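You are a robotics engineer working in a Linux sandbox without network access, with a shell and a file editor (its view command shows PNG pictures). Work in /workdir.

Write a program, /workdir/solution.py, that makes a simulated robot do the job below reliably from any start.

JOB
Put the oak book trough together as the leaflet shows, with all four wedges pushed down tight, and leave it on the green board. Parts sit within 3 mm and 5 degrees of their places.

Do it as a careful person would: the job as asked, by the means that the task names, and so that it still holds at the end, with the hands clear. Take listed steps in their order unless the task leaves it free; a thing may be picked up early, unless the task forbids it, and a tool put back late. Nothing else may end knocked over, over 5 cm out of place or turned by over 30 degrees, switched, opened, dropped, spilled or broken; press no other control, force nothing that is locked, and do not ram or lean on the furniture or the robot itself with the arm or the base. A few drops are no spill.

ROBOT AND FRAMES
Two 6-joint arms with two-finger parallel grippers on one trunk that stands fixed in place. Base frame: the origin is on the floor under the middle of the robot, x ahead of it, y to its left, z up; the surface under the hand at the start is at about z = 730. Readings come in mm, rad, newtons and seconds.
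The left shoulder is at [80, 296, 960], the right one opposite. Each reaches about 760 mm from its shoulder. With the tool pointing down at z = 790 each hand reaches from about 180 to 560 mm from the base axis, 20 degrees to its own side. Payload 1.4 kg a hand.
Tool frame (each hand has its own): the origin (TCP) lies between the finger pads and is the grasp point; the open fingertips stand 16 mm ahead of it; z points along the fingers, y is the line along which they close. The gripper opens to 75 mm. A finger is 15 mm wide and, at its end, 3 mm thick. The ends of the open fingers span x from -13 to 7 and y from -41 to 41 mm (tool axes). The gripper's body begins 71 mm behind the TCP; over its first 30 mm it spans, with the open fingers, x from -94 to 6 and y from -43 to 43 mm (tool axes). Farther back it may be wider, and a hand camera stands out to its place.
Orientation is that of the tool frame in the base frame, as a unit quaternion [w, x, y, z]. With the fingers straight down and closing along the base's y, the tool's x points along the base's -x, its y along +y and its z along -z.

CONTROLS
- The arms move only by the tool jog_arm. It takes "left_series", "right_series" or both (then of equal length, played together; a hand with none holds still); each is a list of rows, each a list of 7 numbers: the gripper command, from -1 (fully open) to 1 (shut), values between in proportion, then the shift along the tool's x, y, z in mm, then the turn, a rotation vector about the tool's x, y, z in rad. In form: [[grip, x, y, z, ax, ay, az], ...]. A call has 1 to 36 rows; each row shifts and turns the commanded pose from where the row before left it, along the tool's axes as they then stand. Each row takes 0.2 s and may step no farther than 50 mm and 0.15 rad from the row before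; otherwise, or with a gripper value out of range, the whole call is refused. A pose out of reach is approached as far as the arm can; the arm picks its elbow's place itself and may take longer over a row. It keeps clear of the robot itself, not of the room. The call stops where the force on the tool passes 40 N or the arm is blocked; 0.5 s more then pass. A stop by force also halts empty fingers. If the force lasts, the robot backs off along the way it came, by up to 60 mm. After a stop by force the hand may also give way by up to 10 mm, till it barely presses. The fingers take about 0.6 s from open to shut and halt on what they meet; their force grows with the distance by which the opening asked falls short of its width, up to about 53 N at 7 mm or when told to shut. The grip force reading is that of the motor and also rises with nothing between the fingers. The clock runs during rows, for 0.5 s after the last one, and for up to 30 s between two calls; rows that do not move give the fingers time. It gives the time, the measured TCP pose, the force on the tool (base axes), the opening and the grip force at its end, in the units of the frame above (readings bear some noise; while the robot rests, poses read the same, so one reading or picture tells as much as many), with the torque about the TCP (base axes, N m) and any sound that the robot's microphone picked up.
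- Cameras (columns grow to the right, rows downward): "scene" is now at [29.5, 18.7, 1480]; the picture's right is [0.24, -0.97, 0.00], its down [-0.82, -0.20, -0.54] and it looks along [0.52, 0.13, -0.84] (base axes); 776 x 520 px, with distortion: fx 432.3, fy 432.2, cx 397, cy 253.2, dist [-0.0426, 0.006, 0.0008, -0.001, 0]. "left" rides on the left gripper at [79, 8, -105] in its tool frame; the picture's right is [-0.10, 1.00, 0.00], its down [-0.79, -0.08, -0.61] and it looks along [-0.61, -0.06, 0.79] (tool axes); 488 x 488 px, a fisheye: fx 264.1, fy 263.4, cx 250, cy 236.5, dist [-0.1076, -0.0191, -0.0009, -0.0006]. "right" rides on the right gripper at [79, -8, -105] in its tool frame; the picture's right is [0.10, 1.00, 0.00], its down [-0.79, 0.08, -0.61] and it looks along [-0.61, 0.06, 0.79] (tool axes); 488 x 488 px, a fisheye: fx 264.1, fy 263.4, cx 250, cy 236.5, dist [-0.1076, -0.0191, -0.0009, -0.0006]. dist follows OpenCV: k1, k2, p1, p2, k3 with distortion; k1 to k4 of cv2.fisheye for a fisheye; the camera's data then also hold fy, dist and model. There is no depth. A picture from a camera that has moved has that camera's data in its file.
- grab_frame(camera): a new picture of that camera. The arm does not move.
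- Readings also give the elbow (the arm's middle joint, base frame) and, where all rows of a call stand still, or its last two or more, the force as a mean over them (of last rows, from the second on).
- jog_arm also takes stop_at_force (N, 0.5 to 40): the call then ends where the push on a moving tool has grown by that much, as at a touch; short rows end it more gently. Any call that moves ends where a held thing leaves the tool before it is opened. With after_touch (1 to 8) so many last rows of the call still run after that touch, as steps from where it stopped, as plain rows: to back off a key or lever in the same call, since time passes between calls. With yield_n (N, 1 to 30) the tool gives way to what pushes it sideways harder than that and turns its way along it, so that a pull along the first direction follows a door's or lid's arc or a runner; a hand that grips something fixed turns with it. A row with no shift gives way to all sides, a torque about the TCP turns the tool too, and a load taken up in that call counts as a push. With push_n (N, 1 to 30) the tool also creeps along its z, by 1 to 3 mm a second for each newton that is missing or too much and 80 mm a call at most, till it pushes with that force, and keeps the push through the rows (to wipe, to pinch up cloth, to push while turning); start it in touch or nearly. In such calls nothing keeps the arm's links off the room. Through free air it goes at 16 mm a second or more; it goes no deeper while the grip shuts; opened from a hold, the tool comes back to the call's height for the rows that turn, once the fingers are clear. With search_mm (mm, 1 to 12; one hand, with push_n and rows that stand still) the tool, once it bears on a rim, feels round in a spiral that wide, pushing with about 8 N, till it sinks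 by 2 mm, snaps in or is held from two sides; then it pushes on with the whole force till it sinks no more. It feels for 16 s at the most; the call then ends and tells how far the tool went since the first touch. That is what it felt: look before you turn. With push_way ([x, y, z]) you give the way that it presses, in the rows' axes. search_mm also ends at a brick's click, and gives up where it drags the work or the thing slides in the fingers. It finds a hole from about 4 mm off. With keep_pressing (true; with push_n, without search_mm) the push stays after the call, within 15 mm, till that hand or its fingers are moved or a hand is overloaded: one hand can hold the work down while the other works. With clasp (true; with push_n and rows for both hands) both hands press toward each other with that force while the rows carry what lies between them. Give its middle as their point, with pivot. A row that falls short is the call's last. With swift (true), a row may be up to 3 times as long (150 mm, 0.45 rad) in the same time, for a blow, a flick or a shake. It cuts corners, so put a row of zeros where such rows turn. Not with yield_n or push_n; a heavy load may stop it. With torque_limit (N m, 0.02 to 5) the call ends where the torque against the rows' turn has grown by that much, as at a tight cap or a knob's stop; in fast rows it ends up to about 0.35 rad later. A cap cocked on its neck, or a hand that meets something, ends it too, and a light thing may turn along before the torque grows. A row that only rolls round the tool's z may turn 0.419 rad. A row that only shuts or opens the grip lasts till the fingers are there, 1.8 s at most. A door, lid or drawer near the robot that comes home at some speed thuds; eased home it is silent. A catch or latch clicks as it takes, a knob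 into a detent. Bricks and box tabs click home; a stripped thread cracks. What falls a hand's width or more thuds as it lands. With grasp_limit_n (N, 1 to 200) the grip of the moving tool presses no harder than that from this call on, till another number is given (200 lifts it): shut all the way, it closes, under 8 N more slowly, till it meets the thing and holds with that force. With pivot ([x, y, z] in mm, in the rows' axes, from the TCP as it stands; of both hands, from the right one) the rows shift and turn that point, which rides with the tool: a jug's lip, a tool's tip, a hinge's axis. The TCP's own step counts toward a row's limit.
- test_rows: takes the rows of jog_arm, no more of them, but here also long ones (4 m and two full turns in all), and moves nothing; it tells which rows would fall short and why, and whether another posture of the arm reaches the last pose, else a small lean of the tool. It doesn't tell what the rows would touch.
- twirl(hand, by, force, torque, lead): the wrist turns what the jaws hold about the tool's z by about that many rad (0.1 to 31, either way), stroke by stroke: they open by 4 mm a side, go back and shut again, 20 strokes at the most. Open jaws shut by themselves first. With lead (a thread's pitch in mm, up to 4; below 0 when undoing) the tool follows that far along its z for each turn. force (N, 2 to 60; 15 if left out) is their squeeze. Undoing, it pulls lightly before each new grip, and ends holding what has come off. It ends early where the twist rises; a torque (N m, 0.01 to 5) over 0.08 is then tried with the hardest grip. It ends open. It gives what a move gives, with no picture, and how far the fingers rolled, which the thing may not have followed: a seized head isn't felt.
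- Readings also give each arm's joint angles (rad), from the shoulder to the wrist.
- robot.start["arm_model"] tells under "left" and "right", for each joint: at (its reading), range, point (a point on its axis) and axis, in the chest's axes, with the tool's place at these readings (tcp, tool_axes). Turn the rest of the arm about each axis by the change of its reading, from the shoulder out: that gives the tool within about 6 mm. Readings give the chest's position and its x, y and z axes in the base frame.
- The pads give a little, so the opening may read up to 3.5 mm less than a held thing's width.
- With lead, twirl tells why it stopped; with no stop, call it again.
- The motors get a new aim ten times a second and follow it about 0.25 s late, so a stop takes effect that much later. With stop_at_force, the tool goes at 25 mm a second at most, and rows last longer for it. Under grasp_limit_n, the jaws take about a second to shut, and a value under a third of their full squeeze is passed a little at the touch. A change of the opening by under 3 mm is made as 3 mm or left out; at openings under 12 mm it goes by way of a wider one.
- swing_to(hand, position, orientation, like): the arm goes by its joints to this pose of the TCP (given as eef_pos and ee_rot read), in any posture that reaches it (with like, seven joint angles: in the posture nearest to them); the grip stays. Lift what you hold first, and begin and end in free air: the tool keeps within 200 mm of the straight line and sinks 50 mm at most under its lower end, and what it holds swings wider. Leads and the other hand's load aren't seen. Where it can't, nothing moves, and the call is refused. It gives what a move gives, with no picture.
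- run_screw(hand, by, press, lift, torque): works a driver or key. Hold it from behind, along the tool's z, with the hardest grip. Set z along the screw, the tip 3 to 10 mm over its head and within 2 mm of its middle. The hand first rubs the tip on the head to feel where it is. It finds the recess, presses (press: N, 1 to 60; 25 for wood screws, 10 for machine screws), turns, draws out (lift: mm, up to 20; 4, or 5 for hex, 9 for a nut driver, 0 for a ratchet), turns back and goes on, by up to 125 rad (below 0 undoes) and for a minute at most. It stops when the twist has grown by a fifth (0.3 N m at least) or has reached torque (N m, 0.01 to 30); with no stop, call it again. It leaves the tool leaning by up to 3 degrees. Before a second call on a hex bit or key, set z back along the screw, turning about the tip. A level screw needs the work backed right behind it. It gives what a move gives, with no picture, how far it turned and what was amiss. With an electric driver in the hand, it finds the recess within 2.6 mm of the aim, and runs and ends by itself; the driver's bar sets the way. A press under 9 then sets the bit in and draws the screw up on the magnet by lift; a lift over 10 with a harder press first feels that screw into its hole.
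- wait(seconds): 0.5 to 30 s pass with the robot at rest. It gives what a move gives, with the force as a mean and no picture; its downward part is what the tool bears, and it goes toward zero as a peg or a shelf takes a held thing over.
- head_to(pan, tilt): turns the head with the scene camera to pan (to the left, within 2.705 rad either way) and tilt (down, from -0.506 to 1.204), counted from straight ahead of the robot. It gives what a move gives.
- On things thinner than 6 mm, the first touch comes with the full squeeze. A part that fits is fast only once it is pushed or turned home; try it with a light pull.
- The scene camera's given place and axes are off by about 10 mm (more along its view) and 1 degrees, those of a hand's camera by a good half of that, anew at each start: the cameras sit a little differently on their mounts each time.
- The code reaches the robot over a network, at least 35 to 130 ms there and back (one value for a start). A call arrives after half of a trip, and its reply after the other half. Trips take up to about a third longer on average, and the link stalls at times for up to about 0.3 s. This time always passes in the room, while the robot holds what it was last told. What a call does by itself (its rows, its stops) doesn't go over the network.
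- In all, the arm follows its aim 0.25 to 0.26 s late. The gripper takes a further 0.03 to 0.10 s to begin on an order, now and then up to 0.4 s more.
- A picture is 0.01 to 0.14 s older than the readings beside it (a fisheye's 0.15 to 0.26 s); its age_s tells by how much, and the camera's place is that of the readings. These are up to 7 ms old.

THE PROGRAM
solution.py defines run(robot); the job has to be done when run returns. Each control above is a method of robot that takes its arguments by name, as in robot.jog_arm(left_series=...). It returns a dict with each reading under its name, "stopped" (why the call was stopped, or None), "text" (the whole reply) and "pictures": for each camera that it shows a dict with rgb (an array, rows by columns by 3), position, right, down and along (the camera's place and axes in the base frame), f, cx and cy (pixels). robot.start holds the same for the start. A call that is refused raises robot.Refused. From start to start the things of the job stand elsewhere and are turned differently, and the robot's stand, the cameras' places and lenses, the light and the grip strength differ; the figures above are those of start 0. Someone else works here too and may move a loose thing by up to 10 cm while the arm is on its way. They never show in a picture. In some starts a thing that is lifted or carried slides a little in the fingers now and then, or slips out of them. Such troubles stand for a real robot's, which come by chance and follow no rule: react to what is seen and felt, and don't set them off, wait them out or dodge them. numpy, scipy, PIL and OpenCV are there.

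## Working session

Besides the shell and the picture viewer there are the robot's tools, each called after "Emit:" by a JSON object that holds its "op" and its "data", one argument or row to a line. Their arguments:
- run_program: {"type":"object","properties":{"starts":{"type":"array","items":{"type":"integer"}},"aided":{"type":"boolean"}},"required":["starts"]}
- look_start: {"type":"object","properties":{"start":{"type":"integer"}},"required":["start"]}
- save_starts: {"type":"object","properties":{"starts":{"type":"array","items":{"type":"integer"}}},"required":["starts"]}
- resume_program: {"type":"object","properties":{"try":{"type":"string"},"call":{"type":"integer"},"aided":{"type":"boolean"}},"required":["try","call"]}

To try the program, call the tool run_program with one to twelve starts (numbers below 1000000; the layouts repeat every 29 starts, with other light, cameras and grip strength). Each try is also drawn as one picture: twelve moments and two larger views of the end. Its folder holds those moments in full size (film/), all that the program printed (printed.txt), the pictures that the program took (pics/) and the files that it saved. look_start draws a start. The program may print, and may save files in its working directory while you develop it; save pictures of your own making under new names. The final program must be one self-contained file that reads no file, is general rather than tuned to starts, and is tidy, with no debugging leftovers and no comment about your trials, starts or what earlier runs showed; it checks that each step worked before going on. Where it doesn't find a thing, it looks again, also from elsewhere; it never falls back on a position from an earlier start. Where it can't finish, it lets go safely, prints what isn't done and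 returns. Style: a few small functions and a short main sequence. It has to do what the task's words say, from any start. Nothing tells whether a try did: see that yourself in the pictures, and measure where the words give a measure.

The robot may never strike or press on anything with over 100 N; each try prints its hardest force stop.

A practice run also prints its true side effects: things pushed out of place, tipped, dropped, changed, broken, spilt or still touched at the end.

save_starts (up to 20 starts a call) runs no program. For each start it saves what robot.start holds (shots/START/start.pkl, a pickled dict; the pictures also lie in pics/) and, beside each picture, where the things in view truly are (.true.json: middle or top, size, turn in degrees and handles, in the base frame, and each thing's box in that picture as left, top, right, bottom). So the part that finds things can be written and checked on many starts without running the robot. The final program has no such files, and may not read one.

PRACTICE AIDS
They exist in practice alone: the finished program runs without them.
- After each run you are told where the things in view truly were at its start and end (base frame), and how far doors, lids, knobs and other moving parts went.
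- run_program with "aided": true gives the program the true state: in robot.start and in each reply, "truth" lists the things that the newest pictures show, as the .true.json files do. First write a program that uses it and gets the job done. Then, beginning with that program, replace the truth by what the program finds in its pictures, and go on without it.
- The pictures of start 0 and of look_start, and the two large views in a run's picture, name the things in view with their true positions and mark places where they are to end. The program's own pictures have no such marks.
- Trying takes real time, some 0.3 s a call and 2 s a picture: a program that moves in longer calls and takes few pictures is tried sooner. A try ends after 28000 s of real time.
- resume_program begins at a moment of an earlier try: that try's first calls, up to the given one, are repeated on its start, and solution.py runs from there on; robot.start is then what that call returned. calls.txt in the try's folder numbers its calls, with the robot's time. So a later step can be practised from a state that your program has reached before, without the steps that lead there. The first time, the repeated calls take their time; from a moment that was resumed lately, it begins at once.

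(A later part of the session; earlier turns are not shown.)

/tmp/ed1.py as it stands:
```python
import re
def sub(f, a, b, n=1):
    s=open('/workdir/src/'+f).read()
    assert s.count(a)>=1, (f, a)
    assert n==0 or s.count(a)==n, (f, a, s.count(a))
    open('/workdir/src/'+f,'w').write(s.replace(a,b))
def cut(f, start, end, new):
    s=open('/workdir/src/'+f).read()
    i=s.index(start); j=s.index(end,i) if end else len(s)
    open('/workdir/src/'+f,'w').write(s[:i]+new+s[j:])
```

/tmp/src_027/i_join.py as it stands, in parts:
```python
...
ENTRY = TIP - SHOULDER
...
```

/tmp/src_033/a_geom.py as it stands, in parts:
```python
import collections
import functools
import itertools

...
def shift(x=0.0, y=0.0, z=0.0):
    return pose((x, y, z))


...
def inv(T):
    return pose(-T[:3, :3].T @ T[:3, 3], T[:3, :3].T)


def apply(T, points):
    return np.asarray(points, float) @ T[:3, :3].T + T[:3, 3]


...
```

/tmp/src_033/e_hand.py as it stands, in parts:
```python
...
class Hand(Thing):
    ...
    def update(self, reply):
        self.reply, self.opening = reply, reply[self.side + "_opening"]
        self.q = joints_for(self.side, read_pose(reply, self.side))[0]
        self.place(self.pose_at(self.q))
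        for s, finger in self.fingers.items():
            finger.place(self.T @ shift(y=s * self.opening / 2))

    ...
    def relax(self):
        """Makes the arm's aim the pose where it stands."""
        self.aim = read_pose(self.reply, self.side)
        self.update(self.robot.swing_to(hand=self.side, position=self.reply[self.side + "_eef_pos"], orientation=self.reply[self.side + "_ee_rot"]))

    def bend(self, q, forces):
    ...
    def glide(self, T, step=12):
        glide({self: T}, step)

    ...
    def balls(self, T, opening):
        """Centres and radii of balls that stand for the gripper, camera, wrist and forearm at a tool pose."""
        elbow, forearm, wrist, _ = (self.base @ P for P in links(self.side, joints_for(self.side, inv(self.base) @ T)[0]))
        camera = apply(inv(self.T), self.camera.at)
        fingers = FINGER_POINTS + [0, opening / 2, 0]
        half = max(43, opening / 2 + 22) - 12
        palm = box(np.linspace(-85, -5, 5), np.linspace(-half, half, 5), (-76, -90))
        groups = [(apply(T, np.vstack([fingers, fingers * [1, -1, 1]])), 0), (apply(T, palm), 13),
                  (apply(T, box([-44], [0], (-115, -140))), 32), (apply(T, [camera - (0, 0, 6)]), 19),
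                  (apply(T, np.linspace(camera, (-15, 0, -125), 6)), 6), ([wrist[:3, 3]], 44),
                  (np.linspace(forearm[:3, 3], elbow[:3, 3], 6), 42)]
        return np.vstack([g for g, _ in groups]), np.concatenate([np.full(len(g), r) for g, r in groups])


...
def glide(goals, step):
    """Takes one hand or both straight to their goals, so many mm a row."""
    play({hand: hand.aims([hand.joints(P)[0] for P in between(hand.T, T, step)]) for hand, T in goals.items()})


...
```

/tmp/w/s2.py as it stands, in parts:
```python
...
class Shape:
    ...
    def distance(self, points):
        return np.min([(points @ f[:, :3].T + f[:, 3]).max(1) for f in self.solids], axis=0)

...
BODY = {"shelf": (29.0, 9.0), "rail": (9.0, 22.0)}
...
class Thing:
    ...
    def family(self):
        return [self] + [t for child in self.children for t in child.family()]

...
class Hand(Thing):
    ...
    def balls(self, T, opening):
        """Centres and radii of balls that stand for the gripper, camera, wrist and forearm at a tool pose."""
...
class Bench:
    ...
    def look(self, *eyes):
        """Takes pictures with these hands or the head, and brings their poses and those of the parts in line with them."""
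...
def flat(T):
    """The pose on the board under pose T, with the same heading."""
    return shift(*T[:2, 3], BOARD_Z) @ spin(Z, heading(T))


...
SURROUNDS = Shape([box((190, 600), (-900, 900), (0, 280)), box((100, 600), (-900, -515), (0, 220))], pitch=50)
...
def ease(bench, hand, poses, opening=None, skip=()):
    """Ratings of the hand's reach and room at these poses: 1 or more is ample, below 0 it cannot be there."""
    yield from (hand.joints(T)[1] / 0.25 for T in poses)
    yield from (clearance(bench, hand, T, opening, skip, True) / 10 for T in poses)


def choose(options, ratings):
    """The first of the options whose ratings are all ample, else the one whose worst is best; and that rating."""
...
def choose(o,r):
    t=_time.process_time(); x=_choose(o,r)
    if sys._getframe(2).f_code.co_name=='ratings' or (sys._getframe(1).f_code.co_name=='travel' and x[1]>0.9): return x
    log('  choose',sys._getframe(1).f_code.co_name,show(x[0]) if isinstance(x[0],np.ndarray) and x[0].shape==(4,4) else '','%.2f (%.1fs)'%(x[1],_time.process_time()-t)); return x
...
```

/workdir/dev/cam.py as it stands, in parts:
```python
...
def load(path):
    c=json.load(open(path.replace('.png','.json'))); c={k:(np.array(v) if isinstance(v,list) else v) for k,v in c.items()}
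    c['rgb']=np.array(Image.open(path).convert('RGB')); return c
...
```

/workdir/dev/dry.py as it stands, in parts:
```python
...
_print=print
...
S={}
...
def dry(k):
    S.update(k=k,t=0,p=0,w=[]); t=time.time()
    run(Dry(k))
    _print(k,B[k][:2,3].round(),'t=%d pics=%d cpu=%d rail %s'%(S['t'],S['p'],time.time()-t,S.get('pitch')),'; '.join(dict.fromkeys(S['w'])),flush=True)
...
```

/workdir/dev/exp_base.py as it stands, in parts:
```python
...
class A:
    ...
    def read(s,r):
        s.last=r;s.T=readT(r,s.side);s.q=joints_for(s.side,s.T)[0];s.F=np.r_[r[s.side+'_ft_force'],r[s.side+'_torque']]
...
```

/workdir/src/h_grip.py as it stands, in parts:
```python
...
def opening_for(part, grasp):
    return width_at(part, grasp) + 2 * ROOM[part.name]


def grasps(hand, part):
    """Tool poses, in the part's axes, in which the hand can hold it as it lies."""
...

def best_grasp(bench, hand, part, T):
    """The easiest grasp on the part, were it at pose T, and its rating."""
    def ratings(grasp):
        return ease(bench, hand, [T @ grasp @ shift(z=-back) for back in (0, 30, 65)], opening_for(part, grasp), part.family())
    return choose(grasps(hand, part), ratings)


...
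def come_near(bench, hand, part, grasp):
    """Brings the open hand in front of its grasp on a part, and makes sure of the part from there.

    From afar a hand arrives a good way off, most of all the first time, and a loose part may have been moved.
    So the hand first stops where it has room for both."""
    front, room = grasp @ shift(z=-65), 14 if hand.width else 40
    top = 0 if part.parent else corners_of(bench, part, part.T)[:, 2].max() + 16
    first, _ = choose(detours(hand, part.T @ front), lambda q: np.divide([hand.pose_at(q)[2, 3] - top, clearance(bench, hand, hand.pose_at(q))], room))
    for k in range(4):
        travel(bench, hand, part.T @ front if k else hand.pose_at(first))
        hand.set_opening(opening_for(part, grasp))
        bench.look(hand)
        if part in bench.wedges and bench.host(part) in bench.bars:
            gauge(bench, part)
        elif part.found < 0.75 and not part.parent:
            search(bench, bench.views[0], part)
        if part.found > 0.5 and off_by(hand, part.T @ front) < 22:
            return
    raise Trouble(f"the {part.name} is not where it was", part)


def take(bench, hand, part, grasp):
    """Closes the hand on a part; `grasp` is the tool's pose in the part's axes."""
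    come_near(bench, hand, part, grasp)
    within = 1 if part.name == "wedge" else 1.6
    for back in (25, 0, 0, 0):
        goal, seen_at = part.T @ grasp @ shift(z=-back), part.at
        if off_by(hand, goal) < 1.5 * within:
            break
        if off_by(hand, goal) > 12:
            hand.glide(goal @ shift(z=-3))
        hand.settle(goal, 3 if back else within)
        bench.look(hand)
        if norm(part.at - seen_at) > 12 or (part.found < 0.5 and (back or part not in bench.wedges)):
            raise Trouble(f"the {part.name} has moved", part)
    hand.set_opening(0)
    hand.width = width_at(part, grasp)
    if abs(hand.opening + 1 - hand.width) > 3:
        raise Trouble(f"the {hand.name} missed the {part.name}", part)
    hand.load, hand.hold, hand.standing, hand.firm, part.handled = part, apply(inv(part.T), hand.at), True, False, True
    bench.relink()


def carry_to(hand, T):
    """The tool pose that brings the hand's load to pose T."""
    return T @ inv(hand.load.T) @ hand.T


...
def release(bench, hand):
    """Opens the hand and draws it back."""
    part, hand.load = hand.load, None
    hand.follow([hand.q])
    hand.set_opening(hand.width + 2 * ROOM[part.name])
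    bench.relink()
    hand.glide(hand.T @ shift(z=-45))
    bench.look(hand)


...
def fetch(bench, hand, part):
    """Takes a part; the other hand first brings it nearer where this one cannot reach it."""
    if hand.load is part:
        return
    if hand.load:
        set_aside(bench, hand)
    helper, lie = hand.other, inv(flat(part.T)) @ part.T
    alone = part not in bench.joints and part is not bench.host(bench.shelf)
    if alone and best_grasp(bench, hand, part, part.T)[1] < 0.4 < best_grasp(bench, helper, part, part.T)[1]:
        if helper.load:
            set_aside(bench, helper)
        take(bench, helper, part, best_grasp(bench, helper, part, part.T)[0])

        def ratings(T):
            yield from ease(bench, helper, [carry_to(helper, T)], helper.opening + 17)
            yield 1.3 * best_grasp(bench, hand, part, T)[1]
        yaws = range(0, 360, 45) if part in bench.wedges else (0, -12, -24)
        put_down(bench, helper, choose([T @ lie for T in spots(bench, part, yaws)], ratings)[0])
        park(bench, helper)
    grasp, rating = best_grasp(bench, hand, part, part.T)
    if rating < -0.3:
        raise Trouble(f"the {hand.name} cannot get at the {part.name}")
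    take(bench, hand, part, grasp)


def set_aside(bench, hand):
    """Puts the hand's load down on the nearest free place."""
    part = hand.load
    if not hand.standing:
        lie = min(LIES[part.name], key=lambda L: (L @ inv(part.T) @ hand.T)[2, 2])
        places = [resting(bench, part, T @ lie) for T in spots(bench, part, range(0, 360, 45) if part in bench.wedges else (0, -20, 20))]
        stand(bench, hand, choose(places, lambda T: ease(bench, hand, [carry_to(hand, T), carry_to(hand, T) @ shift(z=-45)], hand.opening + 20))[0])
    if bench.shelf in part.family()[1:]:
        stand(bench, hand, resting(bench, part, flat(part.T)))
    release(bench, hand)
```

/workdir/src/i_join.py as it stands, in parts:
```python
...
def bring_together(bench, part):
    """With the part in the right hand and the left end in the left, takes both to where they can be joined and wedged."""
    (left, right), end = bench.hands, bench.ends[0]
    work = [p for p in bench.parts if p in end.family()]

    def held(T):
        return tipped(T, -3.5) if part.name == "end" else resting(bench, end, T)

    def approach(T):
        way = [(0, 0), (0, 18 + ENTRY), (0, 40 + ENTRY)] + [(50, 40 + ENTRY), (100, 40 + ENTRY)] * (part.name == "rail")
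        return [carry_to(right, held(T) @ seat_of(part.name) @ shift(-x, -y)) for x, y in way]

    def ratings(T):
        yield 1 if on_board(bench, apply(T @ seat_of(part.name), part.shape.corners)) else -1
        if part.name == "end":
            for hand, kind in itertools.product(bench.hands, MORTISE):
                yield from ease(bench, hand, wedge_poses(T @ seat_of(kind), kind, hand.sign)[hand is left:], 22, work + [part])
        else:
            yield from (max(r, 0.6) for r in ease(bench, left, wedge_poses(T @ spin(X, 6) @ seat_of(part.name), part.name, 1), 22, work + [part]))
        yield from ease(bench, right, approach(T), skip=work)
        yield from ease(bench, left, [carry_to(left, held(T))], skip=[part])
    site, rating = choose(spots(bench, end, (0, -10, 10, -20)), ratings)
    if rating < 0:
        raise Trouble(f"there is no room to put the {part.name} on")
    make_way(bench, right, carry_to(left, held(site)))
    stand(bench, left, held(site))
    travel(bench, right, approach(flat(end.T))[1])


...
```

```bash
cd /workdir; for n in 85 86 88 89 91 92 93 94 96; do echo "== $n"; grep -E "INJECT|PRINT|found|choose (hand_over|fetch|set_aside)" runs/034_start$n/log.txt | cut -c1-150 | head -14; done
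```

```text
== 85
    found True 0.99 [437.32  80.16 749.     0.     0.     1.12]
    found True 0.99 [296.89  77.21 762.     0.     0.     1.08]
    found True 0.97 [427.42 325.3  740.     0.     0.     1.46]
    found True 0.94 [ 436.87 -165.34  740.      0.      0.      0.98]
    found True 0.97 [ 408.83 -256.11  740.      0.      0.      1.09]
INJECT move endleft [ -5.74 -56.14   0.  ]
    found True 0.95 [428.57 324.61 740.     0.     0.     1.08]
  choose hand_over  0.95 (0.0s)
INJECT drop ('wedge', 'right') [ 334.55 -143.01  830.85   -0.26   -0.17    1.42]
PRINT While wedging the shelf on the left: the arm was stopped: the held thing left the tool
    found True 0.82 [300.46 -56.43 744.05   3.17   0.14   1.62]
    found True 0.68 [299.4  -54.65 744.08   3.17  -0.05   1.55]
PRINT While wedging the shelf on the left: the wedge has moved
    found True 0.92 [313.44  78.01 749.     3.4   89.95  -3.4 ]
== 86
    found True 1.00 [482.47  -0.45 749.     0.     0.     0.13]
    found True 0.98 [341.84  -0.83 762.     0.     0.     0.1 ]
    found True 0.99 [ 478.62 -246.11  740.      0.      0.     -0.15]
    found True 0.97 [477.4  245.07 740.     0.     0.     0.29]
    found True 1.00 [ 448.67 -336.22  740.      0.      0.      0.16]
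INJECT move block [80.11 14.1   0.  ]
    found True 1.00 [ 450.11 -334.62  740.      0.      0.      0.44]
  choose hand_over  1.00 (0.0s)
INJECT drop ('wedge', 'right') [ 366.04 -101.56  809.48    0.02    0.1     0.46]
PRINT While wedging the shelf on the left: the arm was stopped: the held thing left the tool
    found False 0.00 [ 366.73 -101.98  809.4     0.02    0.29    0.02]
    found False 0.00 [ 366.73 -101.98  809.4     0.02    0.29    0.02]
    found False 0.00 [ 366.73 -101.98  809.4     0.02    0.29    0.02]
    found False 0.00 [ 366.73 -101.98  809.4     0.02    0.29    0.02]
== 88
    found True 1.00 [491.16 -65.93 749.     0.     0.     0.36]
    found True 0.99 [350.54 -66.95 762.     0.     0.     0.33]
    found True 0.95 [ 488.13 -311.71  740.      0.      0.      0.09]
    found True 0.97 [484.71 179.15 740.     0.     0.     0.56]
    found True 1.00 [ 458.14 -401.91  740.      0.      0.      0.18]
INJECT move endleft [-15.27 -47.68   0.  ]
    found True 0.94 [484.69 178.83 740.     0.     0.     0.65]
  choose hand_over  1.00 (0.0s)
INJECT drop ('wedge', 'left') [413.05 110.22 853.6    3.61  -0.64   0.44]
PRINT While wedging the shelf on the left: the arm was stopped: the held thing left the tool
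    found True 0.69 [461.46 192.41 745.59   2.99  -0.01  -0.41]
    found False 0.00 [462.99 190.68 745.61   3.     0.01  -0.38]
    found False 0.00 [463.45 190.33 745.62   3.     0.02  -0.39]
    found False 0.00 [463.62 190.27 745.62   3.     0.02  -0.39]
== 89
    found True 1.00 [469.23  50.51 749.     0.     0.     2.11]
    found True 0.99 [328.67  45.23 762.     0.     0.     2.05]
    found True 0.97 [455.94 295.65 740.     0.     0.     2.42]
    found True 0.95 [ 473.38 -195.19  740.      0.      0.      1.77]
    found True 1.00 [ 446.14 -285.92  740.      0.      0.      2.17]
INJECT move block [ 32.9  -43.93   0.  ]
    found True 0.98 [ 446.41 -286.23  740.      0.      0.      2.04]
  choose hand_over  0.98 (0.0s)
INJECT drop ('wedge', 'left') [388.29 -10.18 840.44   2.53  -1.63   3.17]
PRINT While wedging the shelf on the left: the arm was stopped: the held thing left the tool
    found True 0.83 [335.73 -90.71 729.04   3.26   0.09   1.67]
    found True 0.92 [ 368.84  -94.72  744.84    1.95 -122.95 -129.91]
PRINT While wedging the shelf on the left: the right hand cannot reach its place
  choose hand_over  -2.04 (0.3s)
== 91
    found True 1.00 [492.85 -26.07 749.     0.     0.     0.75]
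    found True 0.98 [351.97 -27.48 762.     0.     0.     0.7 ]
    found True 1.00 [ 491.41 -271.97  740.      0.      0.      0.38]
    found True 0.97 [484.54 219.29 740.     0.     0.     1.  ]
    found True 1.00 [ 461.92 -362.66  740.      0.      0.      0.5 ]
INJECT move endleft [ 51.36 -39.56   0.  ]
    found True 0.91 [490.51 221.53 740.     0.     0.     0.79]
PRINT While putting the shelf on: the arm was stopped: stopped in row 5 (right hand): the held thing left the tool; the commanded pose is now the meas
  choose hand_over  1.00 (0.0s)
INJECT drop ('wedge', 'right') [ 390.07 -218.21  823.57    0.08   -0.98   -5.79]
PRINT While wedging the shelf on the left: the arm was stopped: the held thing left the tool
    found True 0.71 [ 350.14 -164.2   729.04    3.26   -0.08    0.89]
    found False 0.00 [ 344.77 -163.21  728.99    3.24   -0.18    0.96]
    found False 0.00 [ 343.93 -163.19  728.98    3.23   -0.2     1.08]
== 92
    found True 0.99 [481.82 -45.84 749.     0.     0.     0.57]
    found True 0.99 [341.18 -47.23 762.     0.     0.     0.53]
    found True 0.98 [ 479.43 -291.59  740.      0.      0.      0.25]
    found True 0.99 [474.72 199.44 740.     0.     0.     0.81]
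    found True 1.00 [ 449.97 -381.8   740.      0.      0.      0.56]
INJECT move block [ 1.17 92.4   0.  ]
    found True 0.99 [ 450.48 -382.27  740.      0.      0.      0.3 ]
  choose hand_over  1.00 (0.0s)
INJECT drop ('wedge', 'right') [ 364.37 -218.3   839.29    0.53   -0.46  -12.59]
PRINT While wedging the shelf on the left: the arm was stopped: the held thing left the tool
    found True 0.83 [ 343.91 -187.36  729.01    3.32    0.06    0.88]
    found True 0.67 [ 343.81 -191.12  728.94    3.38    0.06    0.39]
PRINT While wedging the shelf on the left: the wedge has moved
    found True 0.99 [371.09 -45.69 749.     2.93  89.97  -2.93]
== 93
    found True 0.99 [433.99 123.52 749.     0.     0.     0.8 ]
    found True 0.99 [293.37 121.57 762.     0.     0.     0.69]
    found True 0.95 [ 432.01 -121.99  740.      0.      0.      0.44]
    found True 0.96 [425.84 368.8  740.     0.     0.     1.07]
    found True 1.00 [ 403.33 -212.76  740.      0.      0.      0.68]
INJECT move shelf [-50.35   9.84   0.  ]
    found True 0.92 [435.04 123.9  749.     0.     0.     0.57]
  choose hand_over  1.00 (0.0s)
INJECT drop ('wedge', 'left') [352.28 308.19 835.7   -0.88   0.87   9.71]
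PRINT While wedging the shelf on the left: the arm was stopped: the held thing left the tool
    found True 0.83 [294.36 250.24 729.05  -3.13   0.03   0.82]
    found False 0.00 [291.93 251.46 729.05  -3.15  -0.01   0.86]
    found False 0.00 [287.73 250.38 729.02  -3.13  -0.1    0.83]
    found False 0.00 [287.21 248.51 729.    -3.1   -0.12   0.8 ]
== 94
    found True 1.00 [473.21  11.43 749.     0.     0.     1.14]
    found True 0.99 [332.5    8.72 762.     0.     0.     1.1 ]
    found True 0.98 [ 473.44 -234.14  740.      0.      0.      0.78]
    found True 0.91 [463.83 256.84 740.     0.     0.     1.51]
    found True 0.95 [ 444.75 -324.96  740.      0.      0.      0.87]
INJECT move endleft [ 22.08 -86.64   0.  ]
    found True 0.97 [463.99 257.   740.     0.     0.     1.22]
  choose hand_over  0.96 (0.0s)
INJECT drop ('wedge', 'left') [443.31 264.2  816.79  -0.23   0.99   0.94]
PRINT While wedging the shelf on the left: the arm was stopped: the held thing left the tool
    found True 0.92 [331.73 147.31 729.01  -3.32   0.03   0.96]
    found True 0.83 [440.32 279.08 743.78 -27.96  86.81  28.09]
PRINT While wedging the shelf on the left: the left hand cannot reach its place
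    found True 0.77 [448.15 238.23 745.48   2.95   0.29   0.96]
== 96
    found True 0.97 [456.03 135.17 749.     0.     0.     1.78]
    found True 0.98 [315.42 130.89 762.     0.     0.     1.7 ]
    found True 0.91 [ 458.72 -110.65  740.      0.      0.      1.44]
    found True 0.86 [443.18 380.12 740.     0.     0.     2.49]
    found True 0.96 [ 431.54 -202.41  740.      0.      0.      1.44]
INJECT move shelf [-38.49  49.42   0.  ]
    found True 0.94 [456.92 132.53 749.     0.     0.     1.49]
  choose hand_over  0.99 (0.0s)
INJECT drop ('wedge', 'right') [357.22 -86.66 832.52   0.52  -0.95   2.68]
PRINT While wedging the shelf on the left: the arm was stopped: the held thing left the tool
    found False 0.00 [357.36 -86.08 832.49   0.55  -0.71   2.51]
    found True 0.80 [ 226.3  -106.13  743.81 -125.77    3.3   125.76]
PRINT Stopped: it found no way there; nothing moved
PRINT Not done: wedging the shelf on the left; putting the rail on; wedging the rail on the left; putting the end on; wedging the shelf on the right; 
```

```bash
cd /workdir; for r in 030_start42 030_start43 030_start47 030_start51 033_start84 034_start91; do echo "== $r"; grep -B7 -A6 -m1 "left the tool" runs/$r/log.txt | cut -c1-170; done
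```

```text
== 030_start42
  look 22 t=133 (0.2s) 0.97 r[-0.2 -0.2  0.1 -0.   0.  -0.1] s0.96/53 r0.93/15 e0.93/90 b1.00/124 w0.97/62 w1.00/16 w1.00/12
  look 23 t=140 (0.2s) 0.94 r[-0.6  1.   0.3  0.1  0.2  0.1] s0.94/49 e0.97/60 b0.99/129 w0.96/74
  choose draw_wedge [ 435.64 -243.67  740.      0.      0.     -7.25] 1.00 (0.4s)
move_block
put_down right hand
lift right hand 8
  look 24 t=143 (0.3s) 0.96 r[-0.4  0.1  0.  -0.1  0.   0. ] s0.96/50 e0.99/94 b0.99/119 w0.93/76 w0.97/33 w1.00/21
PRINT While wedging the shelf on the left: the right hand was stopped: stopped in row 6 (right hand): the held thing left the tool; the commanded pose is now the measured
recover False
set_aside left hand
  look 25 t=148 (0.2s) 0.91 l[ 0.3 -0.1  0.5 -2.8 -0.2  1.3] s1.00/220 e0.97/157
release left hand
  look 26 t=152 (0.2s) 0.86 l[-2.8  2.5  0.9  1.1 -0.2  1.7] s0.95/194 e0.93/176
       tilt 7.1 s L1.0 [ -3.4 -11.6]
== 030_start43
  look 53 t=298 (0.3s) 0.97 l[-3.1 -3.4 -0.  -1.1 -0.7 -0.3] s0.96/185 r1.00/185 e0.99/135 w0.95/20
       tilt 6.1 s L-0.3 [ 0.5 -0.8] ws+1 -0.8
  look 54 t=302 (0.3s) 0.98 l[ 0.3  0.8 -0.7 -0.1  0.1  0.3] s0.99/213 r0.98/187 e0.99/159 w0.80/25
  look 55 t=304 (0.3s) 0.97 l[-0.2 -0.4  0.3  0.1  0.   0.1] s1.00/211 r1.00/174 e0.87/127 w0.83/30
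bring_together rail
  choose bring_together [387.8  146.49 740.     0.     0.    -8.37] 0.99 (1.0s)
  choose make_way  1.00 (0.1s)
PRINT While putting the rail on: the right hand was stopped: stopped in row 6 (right hand): the held thing left the tool; the commanded pose is now the measured one
recover False
set_aside left hand
  look 56 t=312 (0.2s) 0.98 l[-0.   0.2  0.3  0.1 -0.1  0.1] s1.00/208 e0.94/112 w0.85/26
release left hand
  look 57 t=317 (0.3s) 0.91 l[ 0.4  0.3  0.1 -0.3  0.1 -0.2] s0.98/207 r0.04/26 e0.89/19 e0.90/135 w0.81/21
       tilt 6.4 s L-0.2 [-2.1  2. ] ws+1 -3.7
== 030_start47
  look 140 t=819 (0.3s) 0.96 l[-2.   1.5 -0.6  0.2 -0.  -0.2] s1.00/211 r0.91/172 e0.94/82 e0.99/165 b0.94/17 w1.00/21 w0.70/27 w1.00/14
       tilt 8.4 s L0.1 [ 0.4 11.6] R82.5 r L1.9 [ 1.7 -1.6] R72.4 ws+1 4.3 wr+1 -1.8
  look 141 t=822 (0.2s) 0.95 l[-0.1 -1.3  0.5  0.1  0.1 -0.2] s1.00/217 r0.87/167 e0.92/86 e0.97/189 w0.96/25 w0.92/26
  look 142 t=826 (0.4s) 0.95 l[ 0.2 -0.  -0.2 -0.  -0.1  0.1] s1.00/212 r0.83/157 e0.91/65 e0.99/200 w1.00/30 w1.00/27
bring_together end
  choose bring_together [419.44 168.44 740.     0.     0.     1.12] 1.00 (0.0s)
  choose make_way  0.99 (0.0s)
PRINT While putting the end on: the right hand was stopped: stopped in row 5 (right hand): the held thing left the tool; the commanded pose is now the measured one
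recover False
set_aside left hand
  look 143 t=832 (0.6s) 0.86 l[ 7.2  1.2 -1.1  0.4  0.2  0.7] s1.00/213 r0.85/157 e0.28/79 e0.99/143 b0.00/14 w1.00/30
release left hand
  look 144 t=837 (0.5s) 0.89 l[-6.8  0.5 -2.2 -0.3 -0.3 -0.3] s1.00/219 r0.94/168 e0.33/86 e0.95/176 b0.36/14 w1.00/23 w1.00/23
       tilt 8.4 s L-0.1 [-0.2 10.5] R108.1 r L2.1 [ 1.4 -1.6] R96.6 ws+1 4.4 wr+1 -3.4
== 030_start51
  look 18 t=106 (0.2s) 0.97 r[ 0.3 -0.2  0.1  0.1  0.1  0.1] s0.97/33 r0.95/19 e0.93/72 b0.99/122 w0.98/57 w0.94/18 w1.00/15
  look 19 t=108 (0.2s) 0.94 r[-0.1 -0.3  0.2  0.1  0.1 -0.1] s0.95/19 e0.95/63 b0.99/127 w0.97/71 w1.00/11 w0.73/11
  choose draw_wedge [ 462.13 -345.31  740.      0.      0.    -23.76] 1.00 (0.8s)
move_block
put_down right hand
lift right hand 8
  look 20 t=112 (0.3s) 0.96 r[-0.8  0.9 -0.   0.1  0.3 -0. ] s1.00/22 e0.99/89 b0.98/115 w0.97/71 w0.67/12
PRINT While wedging the shelf on the left: the right hand was stopped: stopped in row 5 (right hand): the held thing left the tool; the commanded pose is now the measured
recover False
set_aside left hand
  look 21 t=118 (0.3s) 0.99 l[ 3.2  4.2 -0.6 -1.4  0.2  0.3] s1.00/212 r1.00/35 e1.00/14 e0.97/149
release left hand
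  look 22 t=123 (0.2s) 0.96 l[ 0.3 -0.2 -0.1 -0.1  0.1  0. ] s1.00/220 r0.99/77 e0.97/38 e0.88/184
       tilt 4.2 s L0.4 [ 1.7 -9.2]
== 033_start84
  choose come_near  1.00 (0.0s)
  look 13 t=80 (0.2s) 0.98 l[-1.4 -3.7 -4.6 -0.8  0.2 -0.2] s0.99/144 r1.00/40 e0.97/158
  look 14 t=84 (0.2s) 0.99 l[0.4 0.3 0.4 0.  0.2 0.2] s0.98/133 e0.97/184
  look 15 t=88 (0.2s) 0.97 l[ 0.5 -0.2 -0.   0.  -0.1 -0.1] s0.98/130 e0.95/197
bring_together shelf
  choose bring_together [540.74 242.75 740.     0.     0.    -9.28] 0.60 (2.4s)
  choose make_way  0.95 (0.1s)
PRINT While putting the shelf on: the arm was stopped: stopped in row 6 (right hand): the held thing left the tool; the commanded pose is now the measured one
recover False
set_aside left hand
release left hand
  look 16 t=101 (1.1s) 0.97 l[-0.6 -3.   0.4  0.1  0.   0. ] s0.99/131 e0.94/174 e1.00/14
park left hand
park right hand
== 034_start91
    found True 0.91 [490.51 221.53 740.     0.     0.     0.79]
  look 6 t=55 (0.2s) 0.89 l[ 2.8 -2.2  0.6  0.5  0.4  0.4] s0.99/125 e0.81/191
  look 7 t=58 (0.2s) 0.88 l[-1.8 -1.   1.8 -0.1  0.3  0.3] s0.99/124 e0.82/221
  look 8 t=63 (0.2s) 0.92 l[-1.3  0.2  0.8 -0.   0.  -0. ] s0.99/118 e0.94/234
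bring_together shelf
  choose bring_together [488.73 218.67 740.     0.     0.     0.7 ] 0.99 (0.0s)
  look 9 t=66 (0.2s) 0.92 l[-0.1  0.3  0.1 -0.  -0.1 -0.1] s0.97/119 e0.92/160
PRINT While putting the shelf on: the arm was stopped: stopped in row 5 (right hand): the held thing left the tool; the commanded pose is now the measured one
recover False
set_aside left hand
release left hand
  look 10 t=74 (0.3s) 0.91 l[ 0.8 -1.3  3.  -0.1  0.8  0.2] s0.98/136 e0.86/208
park left hand
park right hand
```

```bash
cd /workdir; rm -rf /tmp/src_034; cp -r src /tmp/src_034; cat > /tmp/e1.py <<'EOF'
exec(open('/tmp/ed1.py').read())
# camera body
sub('e_hand.py','''        camera = apply(inv(self.T), self.camera.at)
''','''        camera = apply(inv(self.T) @ self.camera.T, -20 * Z)
''')
sub('e_hand.py','''(apply(T, [camera - (0, 0, 6)]), 19),
                  (apply(T, np.linspace(camera, (-15, 0, -125), 6)), 6)''','''(apply(T, [camera]), 19),
                  (apply(T, np.linspace(camera, (-15, 0, -121), 6)), 6)''')
sub('e_hand.py','''        self.update(self.robot.swing_to(hand=self.side, position=self.reply[self.side + "_eef_pos"], orientation=self.reply[self.side + "_ee_rot"]))
''','''        with contextlib.suppress(self.robot.Refused):
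            self.update(self.robot.swing_to(hand=self.side, position=self.reply[self.side + "_eef_pos"], orientation=self.reply[self.side + "_ee_rot"]))
''')
sub('a_geom.py','import collections\n','import collections\nimport contextlib\n')
# approach
sub('h_grip.py','''def best_grasp(bench, hand, part, T):
    """The easiest grasp on the part, were it at pose T, and its rating."""
    def ratings(grasp):
        return ease(bench, hand, [T @ grasp @ shift(z=-back) for back in (0, 30, 65)], opening_for(part, grasp), part.family())
    return choose(grasps(hand, part), ratings)
''','''def backed(part, T, mm):
    """Tool pose T, drawn back from a part. From a bar it goes straight up, which keeps the camera off an end that stands by."""
    return shift(z=mm) @ T if part.name in BODY else T @ shift(z=-mm)


def best_grasp(bench, hand, part, T, options=None):
    """The easiest grasp on the part, were it at pose T, and its rating."""
    def ratings(grasp):
        return ease(bench, hand, [backed(part, T @ grasp, mm) for mm in (0, 30, 65)], opening_for(part, grasp), part.family())
    return choose(options or grasps(hand, part), ratings)
''')
sub('h_grip.py','''    front, room = grasp @ shift(z=-65), 14 if hand.width else 40
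''','''    front, room = inv(part.T) @ backed(part, part.T @ grasp, 65), 14 if hand.width else 40
''')
sub('h_grip.py','''        goal, seen_at = part.T @ grasp @ shift(z=-back), part.at
''','''        goal, seen_at = backed(part, part.T @ grasp, back), part.at
''')
sub('h_grip.py','''            hand.glide(goal @ shift(z=-3))
''','''            hand.glide(backed(part, goal, 3))
''')
sub('h_grip.py','''    hand.glide(hand.T @ shift(z=-45))
    bench.look(hand)
''','''    hand.glide(backed(part, hand.T, 45))
    bench.look(hand)
''')
sub('h_grip.py','''    if alone and best_grasp(bench, hand, part, part.T)[1] < 0.4 < best_grasp(bench, helper, part, part.T)[1]:
''','''    own, other = (best_grasp(bench, h, part, part.T)[1] for h in (hand, helper))
    if alone and own < 0.4 and other > max(own + 0.2, 0):
''')
sub('h_grip.py','''[carry_to(hand, T), carry_to(hand, T) @ shift(z=-45)]''','''[backed(part, carry_to(hand, T), mm) for mm in (0, 45)]''')
EOF
python3 /tmp/e1.py; bash dev/dryall.sh
```

```text
0 [432. 170.] t=792 pics=189 cpu=25 rail 28 push l reach 0.40 trunk -7
1 [445. -56.] t=806 pics=189 cpu=16 rail 28 
2 [438.  33.] t=818 pics=190 cpu=25 rail 28 
3 [432.  81.] t=787 pics=183 cpu=21 rail 28 
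4 [444. -24.] t=802 pics=188 cpu=15 rail 28 
5 [437. -40.] t=806 pics=189 cpu=16 rail 28 
6 [397. 122.] t=794 pics=181 cpu=21 rail 28 
7 [435.   4.] t=808 pics=190 cpu=17 rail 28 
8 [532.  78.] t=856 pics=200 cpu=21 rail 28 join/press_home r gap 1.7; join/press_home r gap 0.7
9 [424. 134.] t=794 pics=190 cpu=21 rail 28 push l reach 0.63 trunk -2
10 [437.  39.] t=816 pics=190 cpu=28 rail 28 
11 [530. 100.] t=868 pics=200 cpu=22 rail 28 join/press_home r gap 2.3; join/press_home r gap 1.4
12 [442. -38.] t=805 pics=188 cpu=17 rail 28 
13 [433.  46.] t=785 pics=183 cpu=27 rail 28 
14 [436. 107.] t=791 pics=188 cpu=23 rail 28 
15 [382.  92.] t=784 pics=187 cpu=26 rail 28 
16 [483.   5.] t=806 pics=190 cpu=16 rail 28 
17 [527. 102.] t=858 pics=202 cpu=20 rail 28 join/press_home r gap 2.4; join/press_home r gap 1.4
18 [475.  84.] t=784 pics=186 cpu=21 rail 28 
19 [440. 127.] t=798 pics=191 cpu=19 rail 28 
20 [393.   1.] t=773 pics=181 cpu=21 rail 28 choose draw_wedge 0.39
21 [481.  29.] t=814 pics=190 cpu=23 rail 28 
22 [492. -42.] t=808 pics=190 cpu=14 rail 28 
23 [526. 162.] t=833 pics=193 cpu=21 rail 40 join/press_home r gap 1.9; join/press_home r gap 1.1; choose bring_together 0.42
24 [431. 126.] t=793 pics=188 cpu=27 rail 28 push l reach 0.63 trunk 3; push l reach 0.54 trunk 1; push l reach 0.54 trunk 2
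25 [481. -55.] t=807 pics=190 cpu=16 rail 28 
26 [526. 117.] t=862 pics=202 cpu=22 rail 28 join/press_home r gap 2.5; join/press_home r gap 1.8; join/release r reach 0.05
27 [392.  64.] t=784 pics=184 cpu=28 rail 28 push l reach 0.55 trunk 1
28 [435.   4.] t=808 pics=190 cpu=17 rail 28 
```

```bash
cd /workdir; grep -A25 -m1 "left the tool" runs/030_start47/log.txt | tail -18 | cut -c1-150; grep "trough end" runs/030_start47/truth.txt | tail -4;  grep "trough rail" runs/030_start43/truth.txt | tail -4; grep "trough shelf" runs/033_start84/truth.txt | head -5;  grep "trough shelf" runs/034_start91/truth.txt | head -6
```

```text
park right hand
find_again
search end
    found True 1.00 [ 522.42 -185.66  739.87   -0.29   -0.18    1.84]
join end
  choose best_grasp [-18.   0.  98.   0. 145.   0.] 1.00 (0.0s)
  choose best_grasp [-18.   0.  98.   0. 145.   0.] 1.00 (0.0s)
take right hand end
  look 145 t=859 (0.3s) 0.95 r[ 9.2  8.6 -1.2  0.9 -1.3  0.2] s0.95/88 r0.86/171 e0.99/156 e1.00/13 b0.99/108 w1.00/32 w1.00/24
       tilt 8.3 s L1.0 [-0.6  9.5] r L1.8 [-0.7 -1. ] ws+1 4.4 wr+1 -2.6
  look 146 t=862 (0.2s) 0.94 r[-0.7  1.1  0.7 -0.1 -0.  -0. ] s1.00/71 r0.87/158 e0.93/175 b0.99/117 w1.00/40 w0.97/30
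  look 147 t=865 (0.2s) 0.97 r[ 0.1  1.1 -0.3  0.1 -0.1 -0.1] s0.98/49 r0.97/150 e0.99/195 b1.00/116 w0.98/45 w0.97/29
lift right hand 8
  look 148 t=868 (0.2s) 0.95 r[-0.7  0.1 -0.2 -0.2  0.  -0. ] s1.00/49 r0.87/151 e0.99/173 b0.99/111 w0.98/43 w0.93/29
  choose best_grasp [-18.   0.  98.   0. 145.   0.] 1.00 (0.0s)
  choose best_grasp [-18.   0.  98.   0. 145.   0.] 1.00 (0.0s)
take left hand end
  look 149 t=874 (0.2s) 0.97 l[-1.  -0.6  0.3 -0.1 -0.1 -0.6] s1.00/215 r0.92/166 e0.92/93 e0.99/156 b0.94/16 w1.00/22 w0.90/21
175 1034.4 trough end [420. -75. 808.] [18.0, 140.0, 135.0] -88.0
176 1039.1 trough end [411. 165. 808.] [18.0, 140.0, 135.0] -88.0
183 1062.5 trough end [411. 164. 808.] [18.0, 140.0, 135.0] -88.0
183 1062.5 trough end [420. -74. 808.] [18.0, 140.0, 135.0] -88.0
206 1128.0 trough rail [436.  62. 849.] [328.0, 18.0, 44.0] -87.0
207 1131.9 trough rail [438.  68. 848.] [328.0, 18.0, 44.0] -86.0
208 1135.8 trough rail [441.  73. 847.] [328.0, 18.0, 44.0] -85.0
209 1139.8 trough rail [444.  79. 845.] [328.0, 18.0, 44.0] -84.0
0 10.3 trough shelf [561. 118. 749.] [328.0, 58.0, 18.0] -89.0
4 36.7 trough shelf [559. 118. 750.] [328.0, 58.0, 18.0] -89.0
5 39.1 trough shelf [524. 120. 750.] [328.0, 58.0, 18.0] -100.0
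7 47.1 trough shelf [524. 120. 749.] [328.0, 58.0, 18.0] -101.0
12 74.9 trough shelf [524. 120. 768.] [328.0, 58.0, 18.0] -101.0
0 11.6 trough shelf [479. -24. 749.] [328.0, 58.0, 18.0] -90.0
4 43.8 trough shelf [477. -25. 762.] [328.0, 58.0, 18.0] -90.0
5 50.0 trough shelf [477. -25. 763.] [328.0, 58.0, 18.0] -90.0
9 66.0 trough shelf [477. -25. 764.] [328.0, 58.0, 18.0] -90.0
10 73.6 trough shelf [447.  31. 749.] [328.0, 58.0, 18.0] -89.0
15 111.2 trough shelf [446.  29. 766.] [328.0, 58.0, 18.0] -89.0
```

```bash
cd /workdir; cat > /tmp/g1.py <<'EOF'
import sys; sys.argv=['x','1','2']
exec(open('/workdir/dev/dry.py').read().split("if __name__")[0])
def ev(b,h,c):
    if c.endswith('press_home') and h is b.right:
        cen,rad=h.balls(h.T,h.opening)
        o=[]
        for p in b.parts:
            if p not in h.load.family():
                d=p.shape.distance(apply(inv(p.T),cen))-rad; o.append((round(d.min(),1),p.name,int(d.argmin()),len(d)))
        d=SURROUNDS.distance(apply(inv(b.board.T),cen))-rad; o.append((round(d.min(),1),'sur',int(d.argmin())))
        th,tr=b.left.balls(b.left.T,b.left.opening); d=cdist(cen,th)-rad[:,None]-tr; o.append((round(d.min(),1),'hand',np.unravel_index(d.argmin(),d.shape)))
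        _print(h.load.name,sorted(o,key=lambda x:x[0])[:2])
S['event']=ev
dry(8)
EOF
python3 /tmp/g1.py
```

```text
shelf [(np.float64(1.7), 'end', 188, 202), (np.float64(17.4), 'rail', 25, 202)]
shelf [(np.float64(4.2), 'end', 188, 202), (np.float64(19.5), 'rail', 25, 202)]
shelf [(np.float64(16.1), 'end', 188, 202), (np.float64(19.6), 'rail', 35, 202)]
shelf [(np.float64(19.6), 'rail', 35, 202), (np.float64(27.9), 'end', 188, 202)]
rail [(np.float64(40.3), 'end', 188, 202), (np.float64(49.1), 'shelf', 70, 202)]
rail [(np.float64(38.5), 'end', 188, 202), (np.float64(49.1), 'shelf', 2, 202)]
rail [(np.float64(36.7), 'end', 188, 202), (np.float64(48.8), 'hand', (np.int64(49), np.int64(136)))]
rail [(np.float64(36.9), 'hand', (np.int64(49), np.int64(136))), (np.float64(37.6), 'end', 188, 202)]
end [(np.float64(32.7), 'shelf', 2, 202), (np.float64(33.1), 'rail', 94, 202)]
end [(np.float64(32.7), 'shelf', 2, 202), (np.float64(33.1), 'rail', 26, 202)]
end [(np.float64(32.7), 'shelf', 2, 202), (np.float64(33.1), 'rail', 26, 202)]
end [(np.float64(32.7), 'shelf', 2, 202), (np.float64(33.1), 'rail', 26, 202)]
8 [532.  78.] t=856 pics=200 cpu=21 rail 28 join/press_home r gap 1.7; join/press_home r gap 0.7
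```

```bash
cd /workdir; cat > /tmp/e2.py <<'EOF'
exec(open('/tmp/ed1.py').read())
sub('i_join.py','''        way = [(0, 0), (0, 18 + ENTRY), (0, 40 + ENTRY)] + [(50, 40 + ENTRY), (100, 40 + ENTRY)] * (part.name == "rail")
''','''        way = [(0, ENTRY + y) for y in (18, -54, 40, 0, -18, -36)] + [(50, ENTRY + 40), (100, ENTRY + 40)] * (part.name == "rail")
''')
sub('i_join.py','approach(flat(end.T))[1]','approach(flat(end.T))[0]')
EOF
python3 /tmp/e2.py; python3 dev/dry.py 8 11 17 > /tmp/d1.txt & python3 dev/dry.py 23 26 0 > /tmp/d2.txt; wait; cat /tmp/d1.txt /tmp/d2.txt; python3 dev/dry.py 8 | grep -E "choose|take" | head -30
```

```text
8 [532.  78.] t=857 pics=204 cpu=20 rail 28 
11 [530. 100.] t=869 pics=202 cpu=22 rail 28 
17 [527. 102.] t=859 pics=204 cpu=20 rail 28 
23 [526. 162.] t=828 pics=197 cpu=23 rail 40 choose bring_together 0.49; choose bring_together 0.42
26 [526. 117.] t=863 pics=204 cpu=23 rail 28 
0 [432. 170.] t=792 pics=189 cpu=24 rail 28 push l reach 0.40 trunk -7
   choose best_grasp -0.47 
   choose best_grasp 0.43 
   choose best_grasp 0.43 
   choose come_near 1.00 
   choose travel 1.00 
  join/fetch/take/take/come_near/travel              l n=23 reach 0.11 gap 24.6 [567.  78. 823.]
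  join/fetch/take/take                               l n=4 reach 0.12 gap 11.2 [567.  78. 786.]
  join/fetch/take/take                               l n=1 reach 0.15 gap 8.5 [567.  78. 783.]
  join/fetch/take/take                               l n=2 reach 0.16 gap 8.5 [567.  78. 761.]
  join/fetch/take/take                               l n=1 reach 0.16 gap 8.5 [567.  78. 758.]
   choose fetch 1.00 [-15.   0.   9.   0.   0.   0.]
   choose travel 0.96 
   choose travel 1.00 
   choose best_grasp 0.91 
   choose come_near 1.00 
   choose travel 1.00 
  join/fetch/take/take/come_near/travel              r n=21 reach 0.21 gap 28.1 [467.  28. 853.]
   choose travel 0.98 
  join/fetch/take/take/come_near/travel              r n=4 reach 0.23 gap 18.5 [517.  28. 823.]
  join/fetch/take/take                               r n=4 reach 0.24 gap 11.2 [517.  28. 786.]
  join/fetch/take/take                               r n=1 reach 0.27 gap 8.5 [517.  28. 783.]
  join/fetch/take/take                               r n=2 reach 0.28 gap 8.5 [517.  28. 761.]
  join/fetch/take/take                               r n=1 reach 0.28 gap 8.5 [517.  28. 758.]
   choose best_grasp 1.00 
   choose best_grasp -5.88 
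   choose best_grasp 1.00 
   choose come_near 1.00 
   choose travel 1.00 
  join/fetch/take/take/come_near/travel              l n=14 reach 0.25 gap 54.7 [507. 323. 921.]
   choose travel 1.00 Traceback (most recent call last):
  File "/workdir/dev/dry.py", line 84, in <module>
    for k in (map(int,sys.argv[1:]) if sys.argv[1:] else range(29)): dry(k)
                                                                     ~~~^^^
  File "/workdir/dev/dry.py", line 82, in dry
    _print(k,B[k][:2,3].round(),'t=%d pics=%d cpu=%d rail %s'%(S['t'],S['p'],time.time()-t,S.get('pitch')),'; '.join(dict.fromkeys(S['w'])),flush=True)
    ~~~~~~^^^^^^^^^^^^^^^^^^^^^^^^^^^^^^^^^^^^^^^^^^^^^^^^^^^^^^^^^^^^^^^^^^^^^^^^^^^^^^^^^^^^^^^^^^^^^^^^^^^^^^^^^^^^^^^^^^^^^^^^^^^^^^^^^^^^^^^^^^^^^
BrokenPipeError: [Errno 32] Broken pipe
Exception ignored on flushing sys.stdout:
BrokenPipeError: [Errno 32] Broken pipe
```

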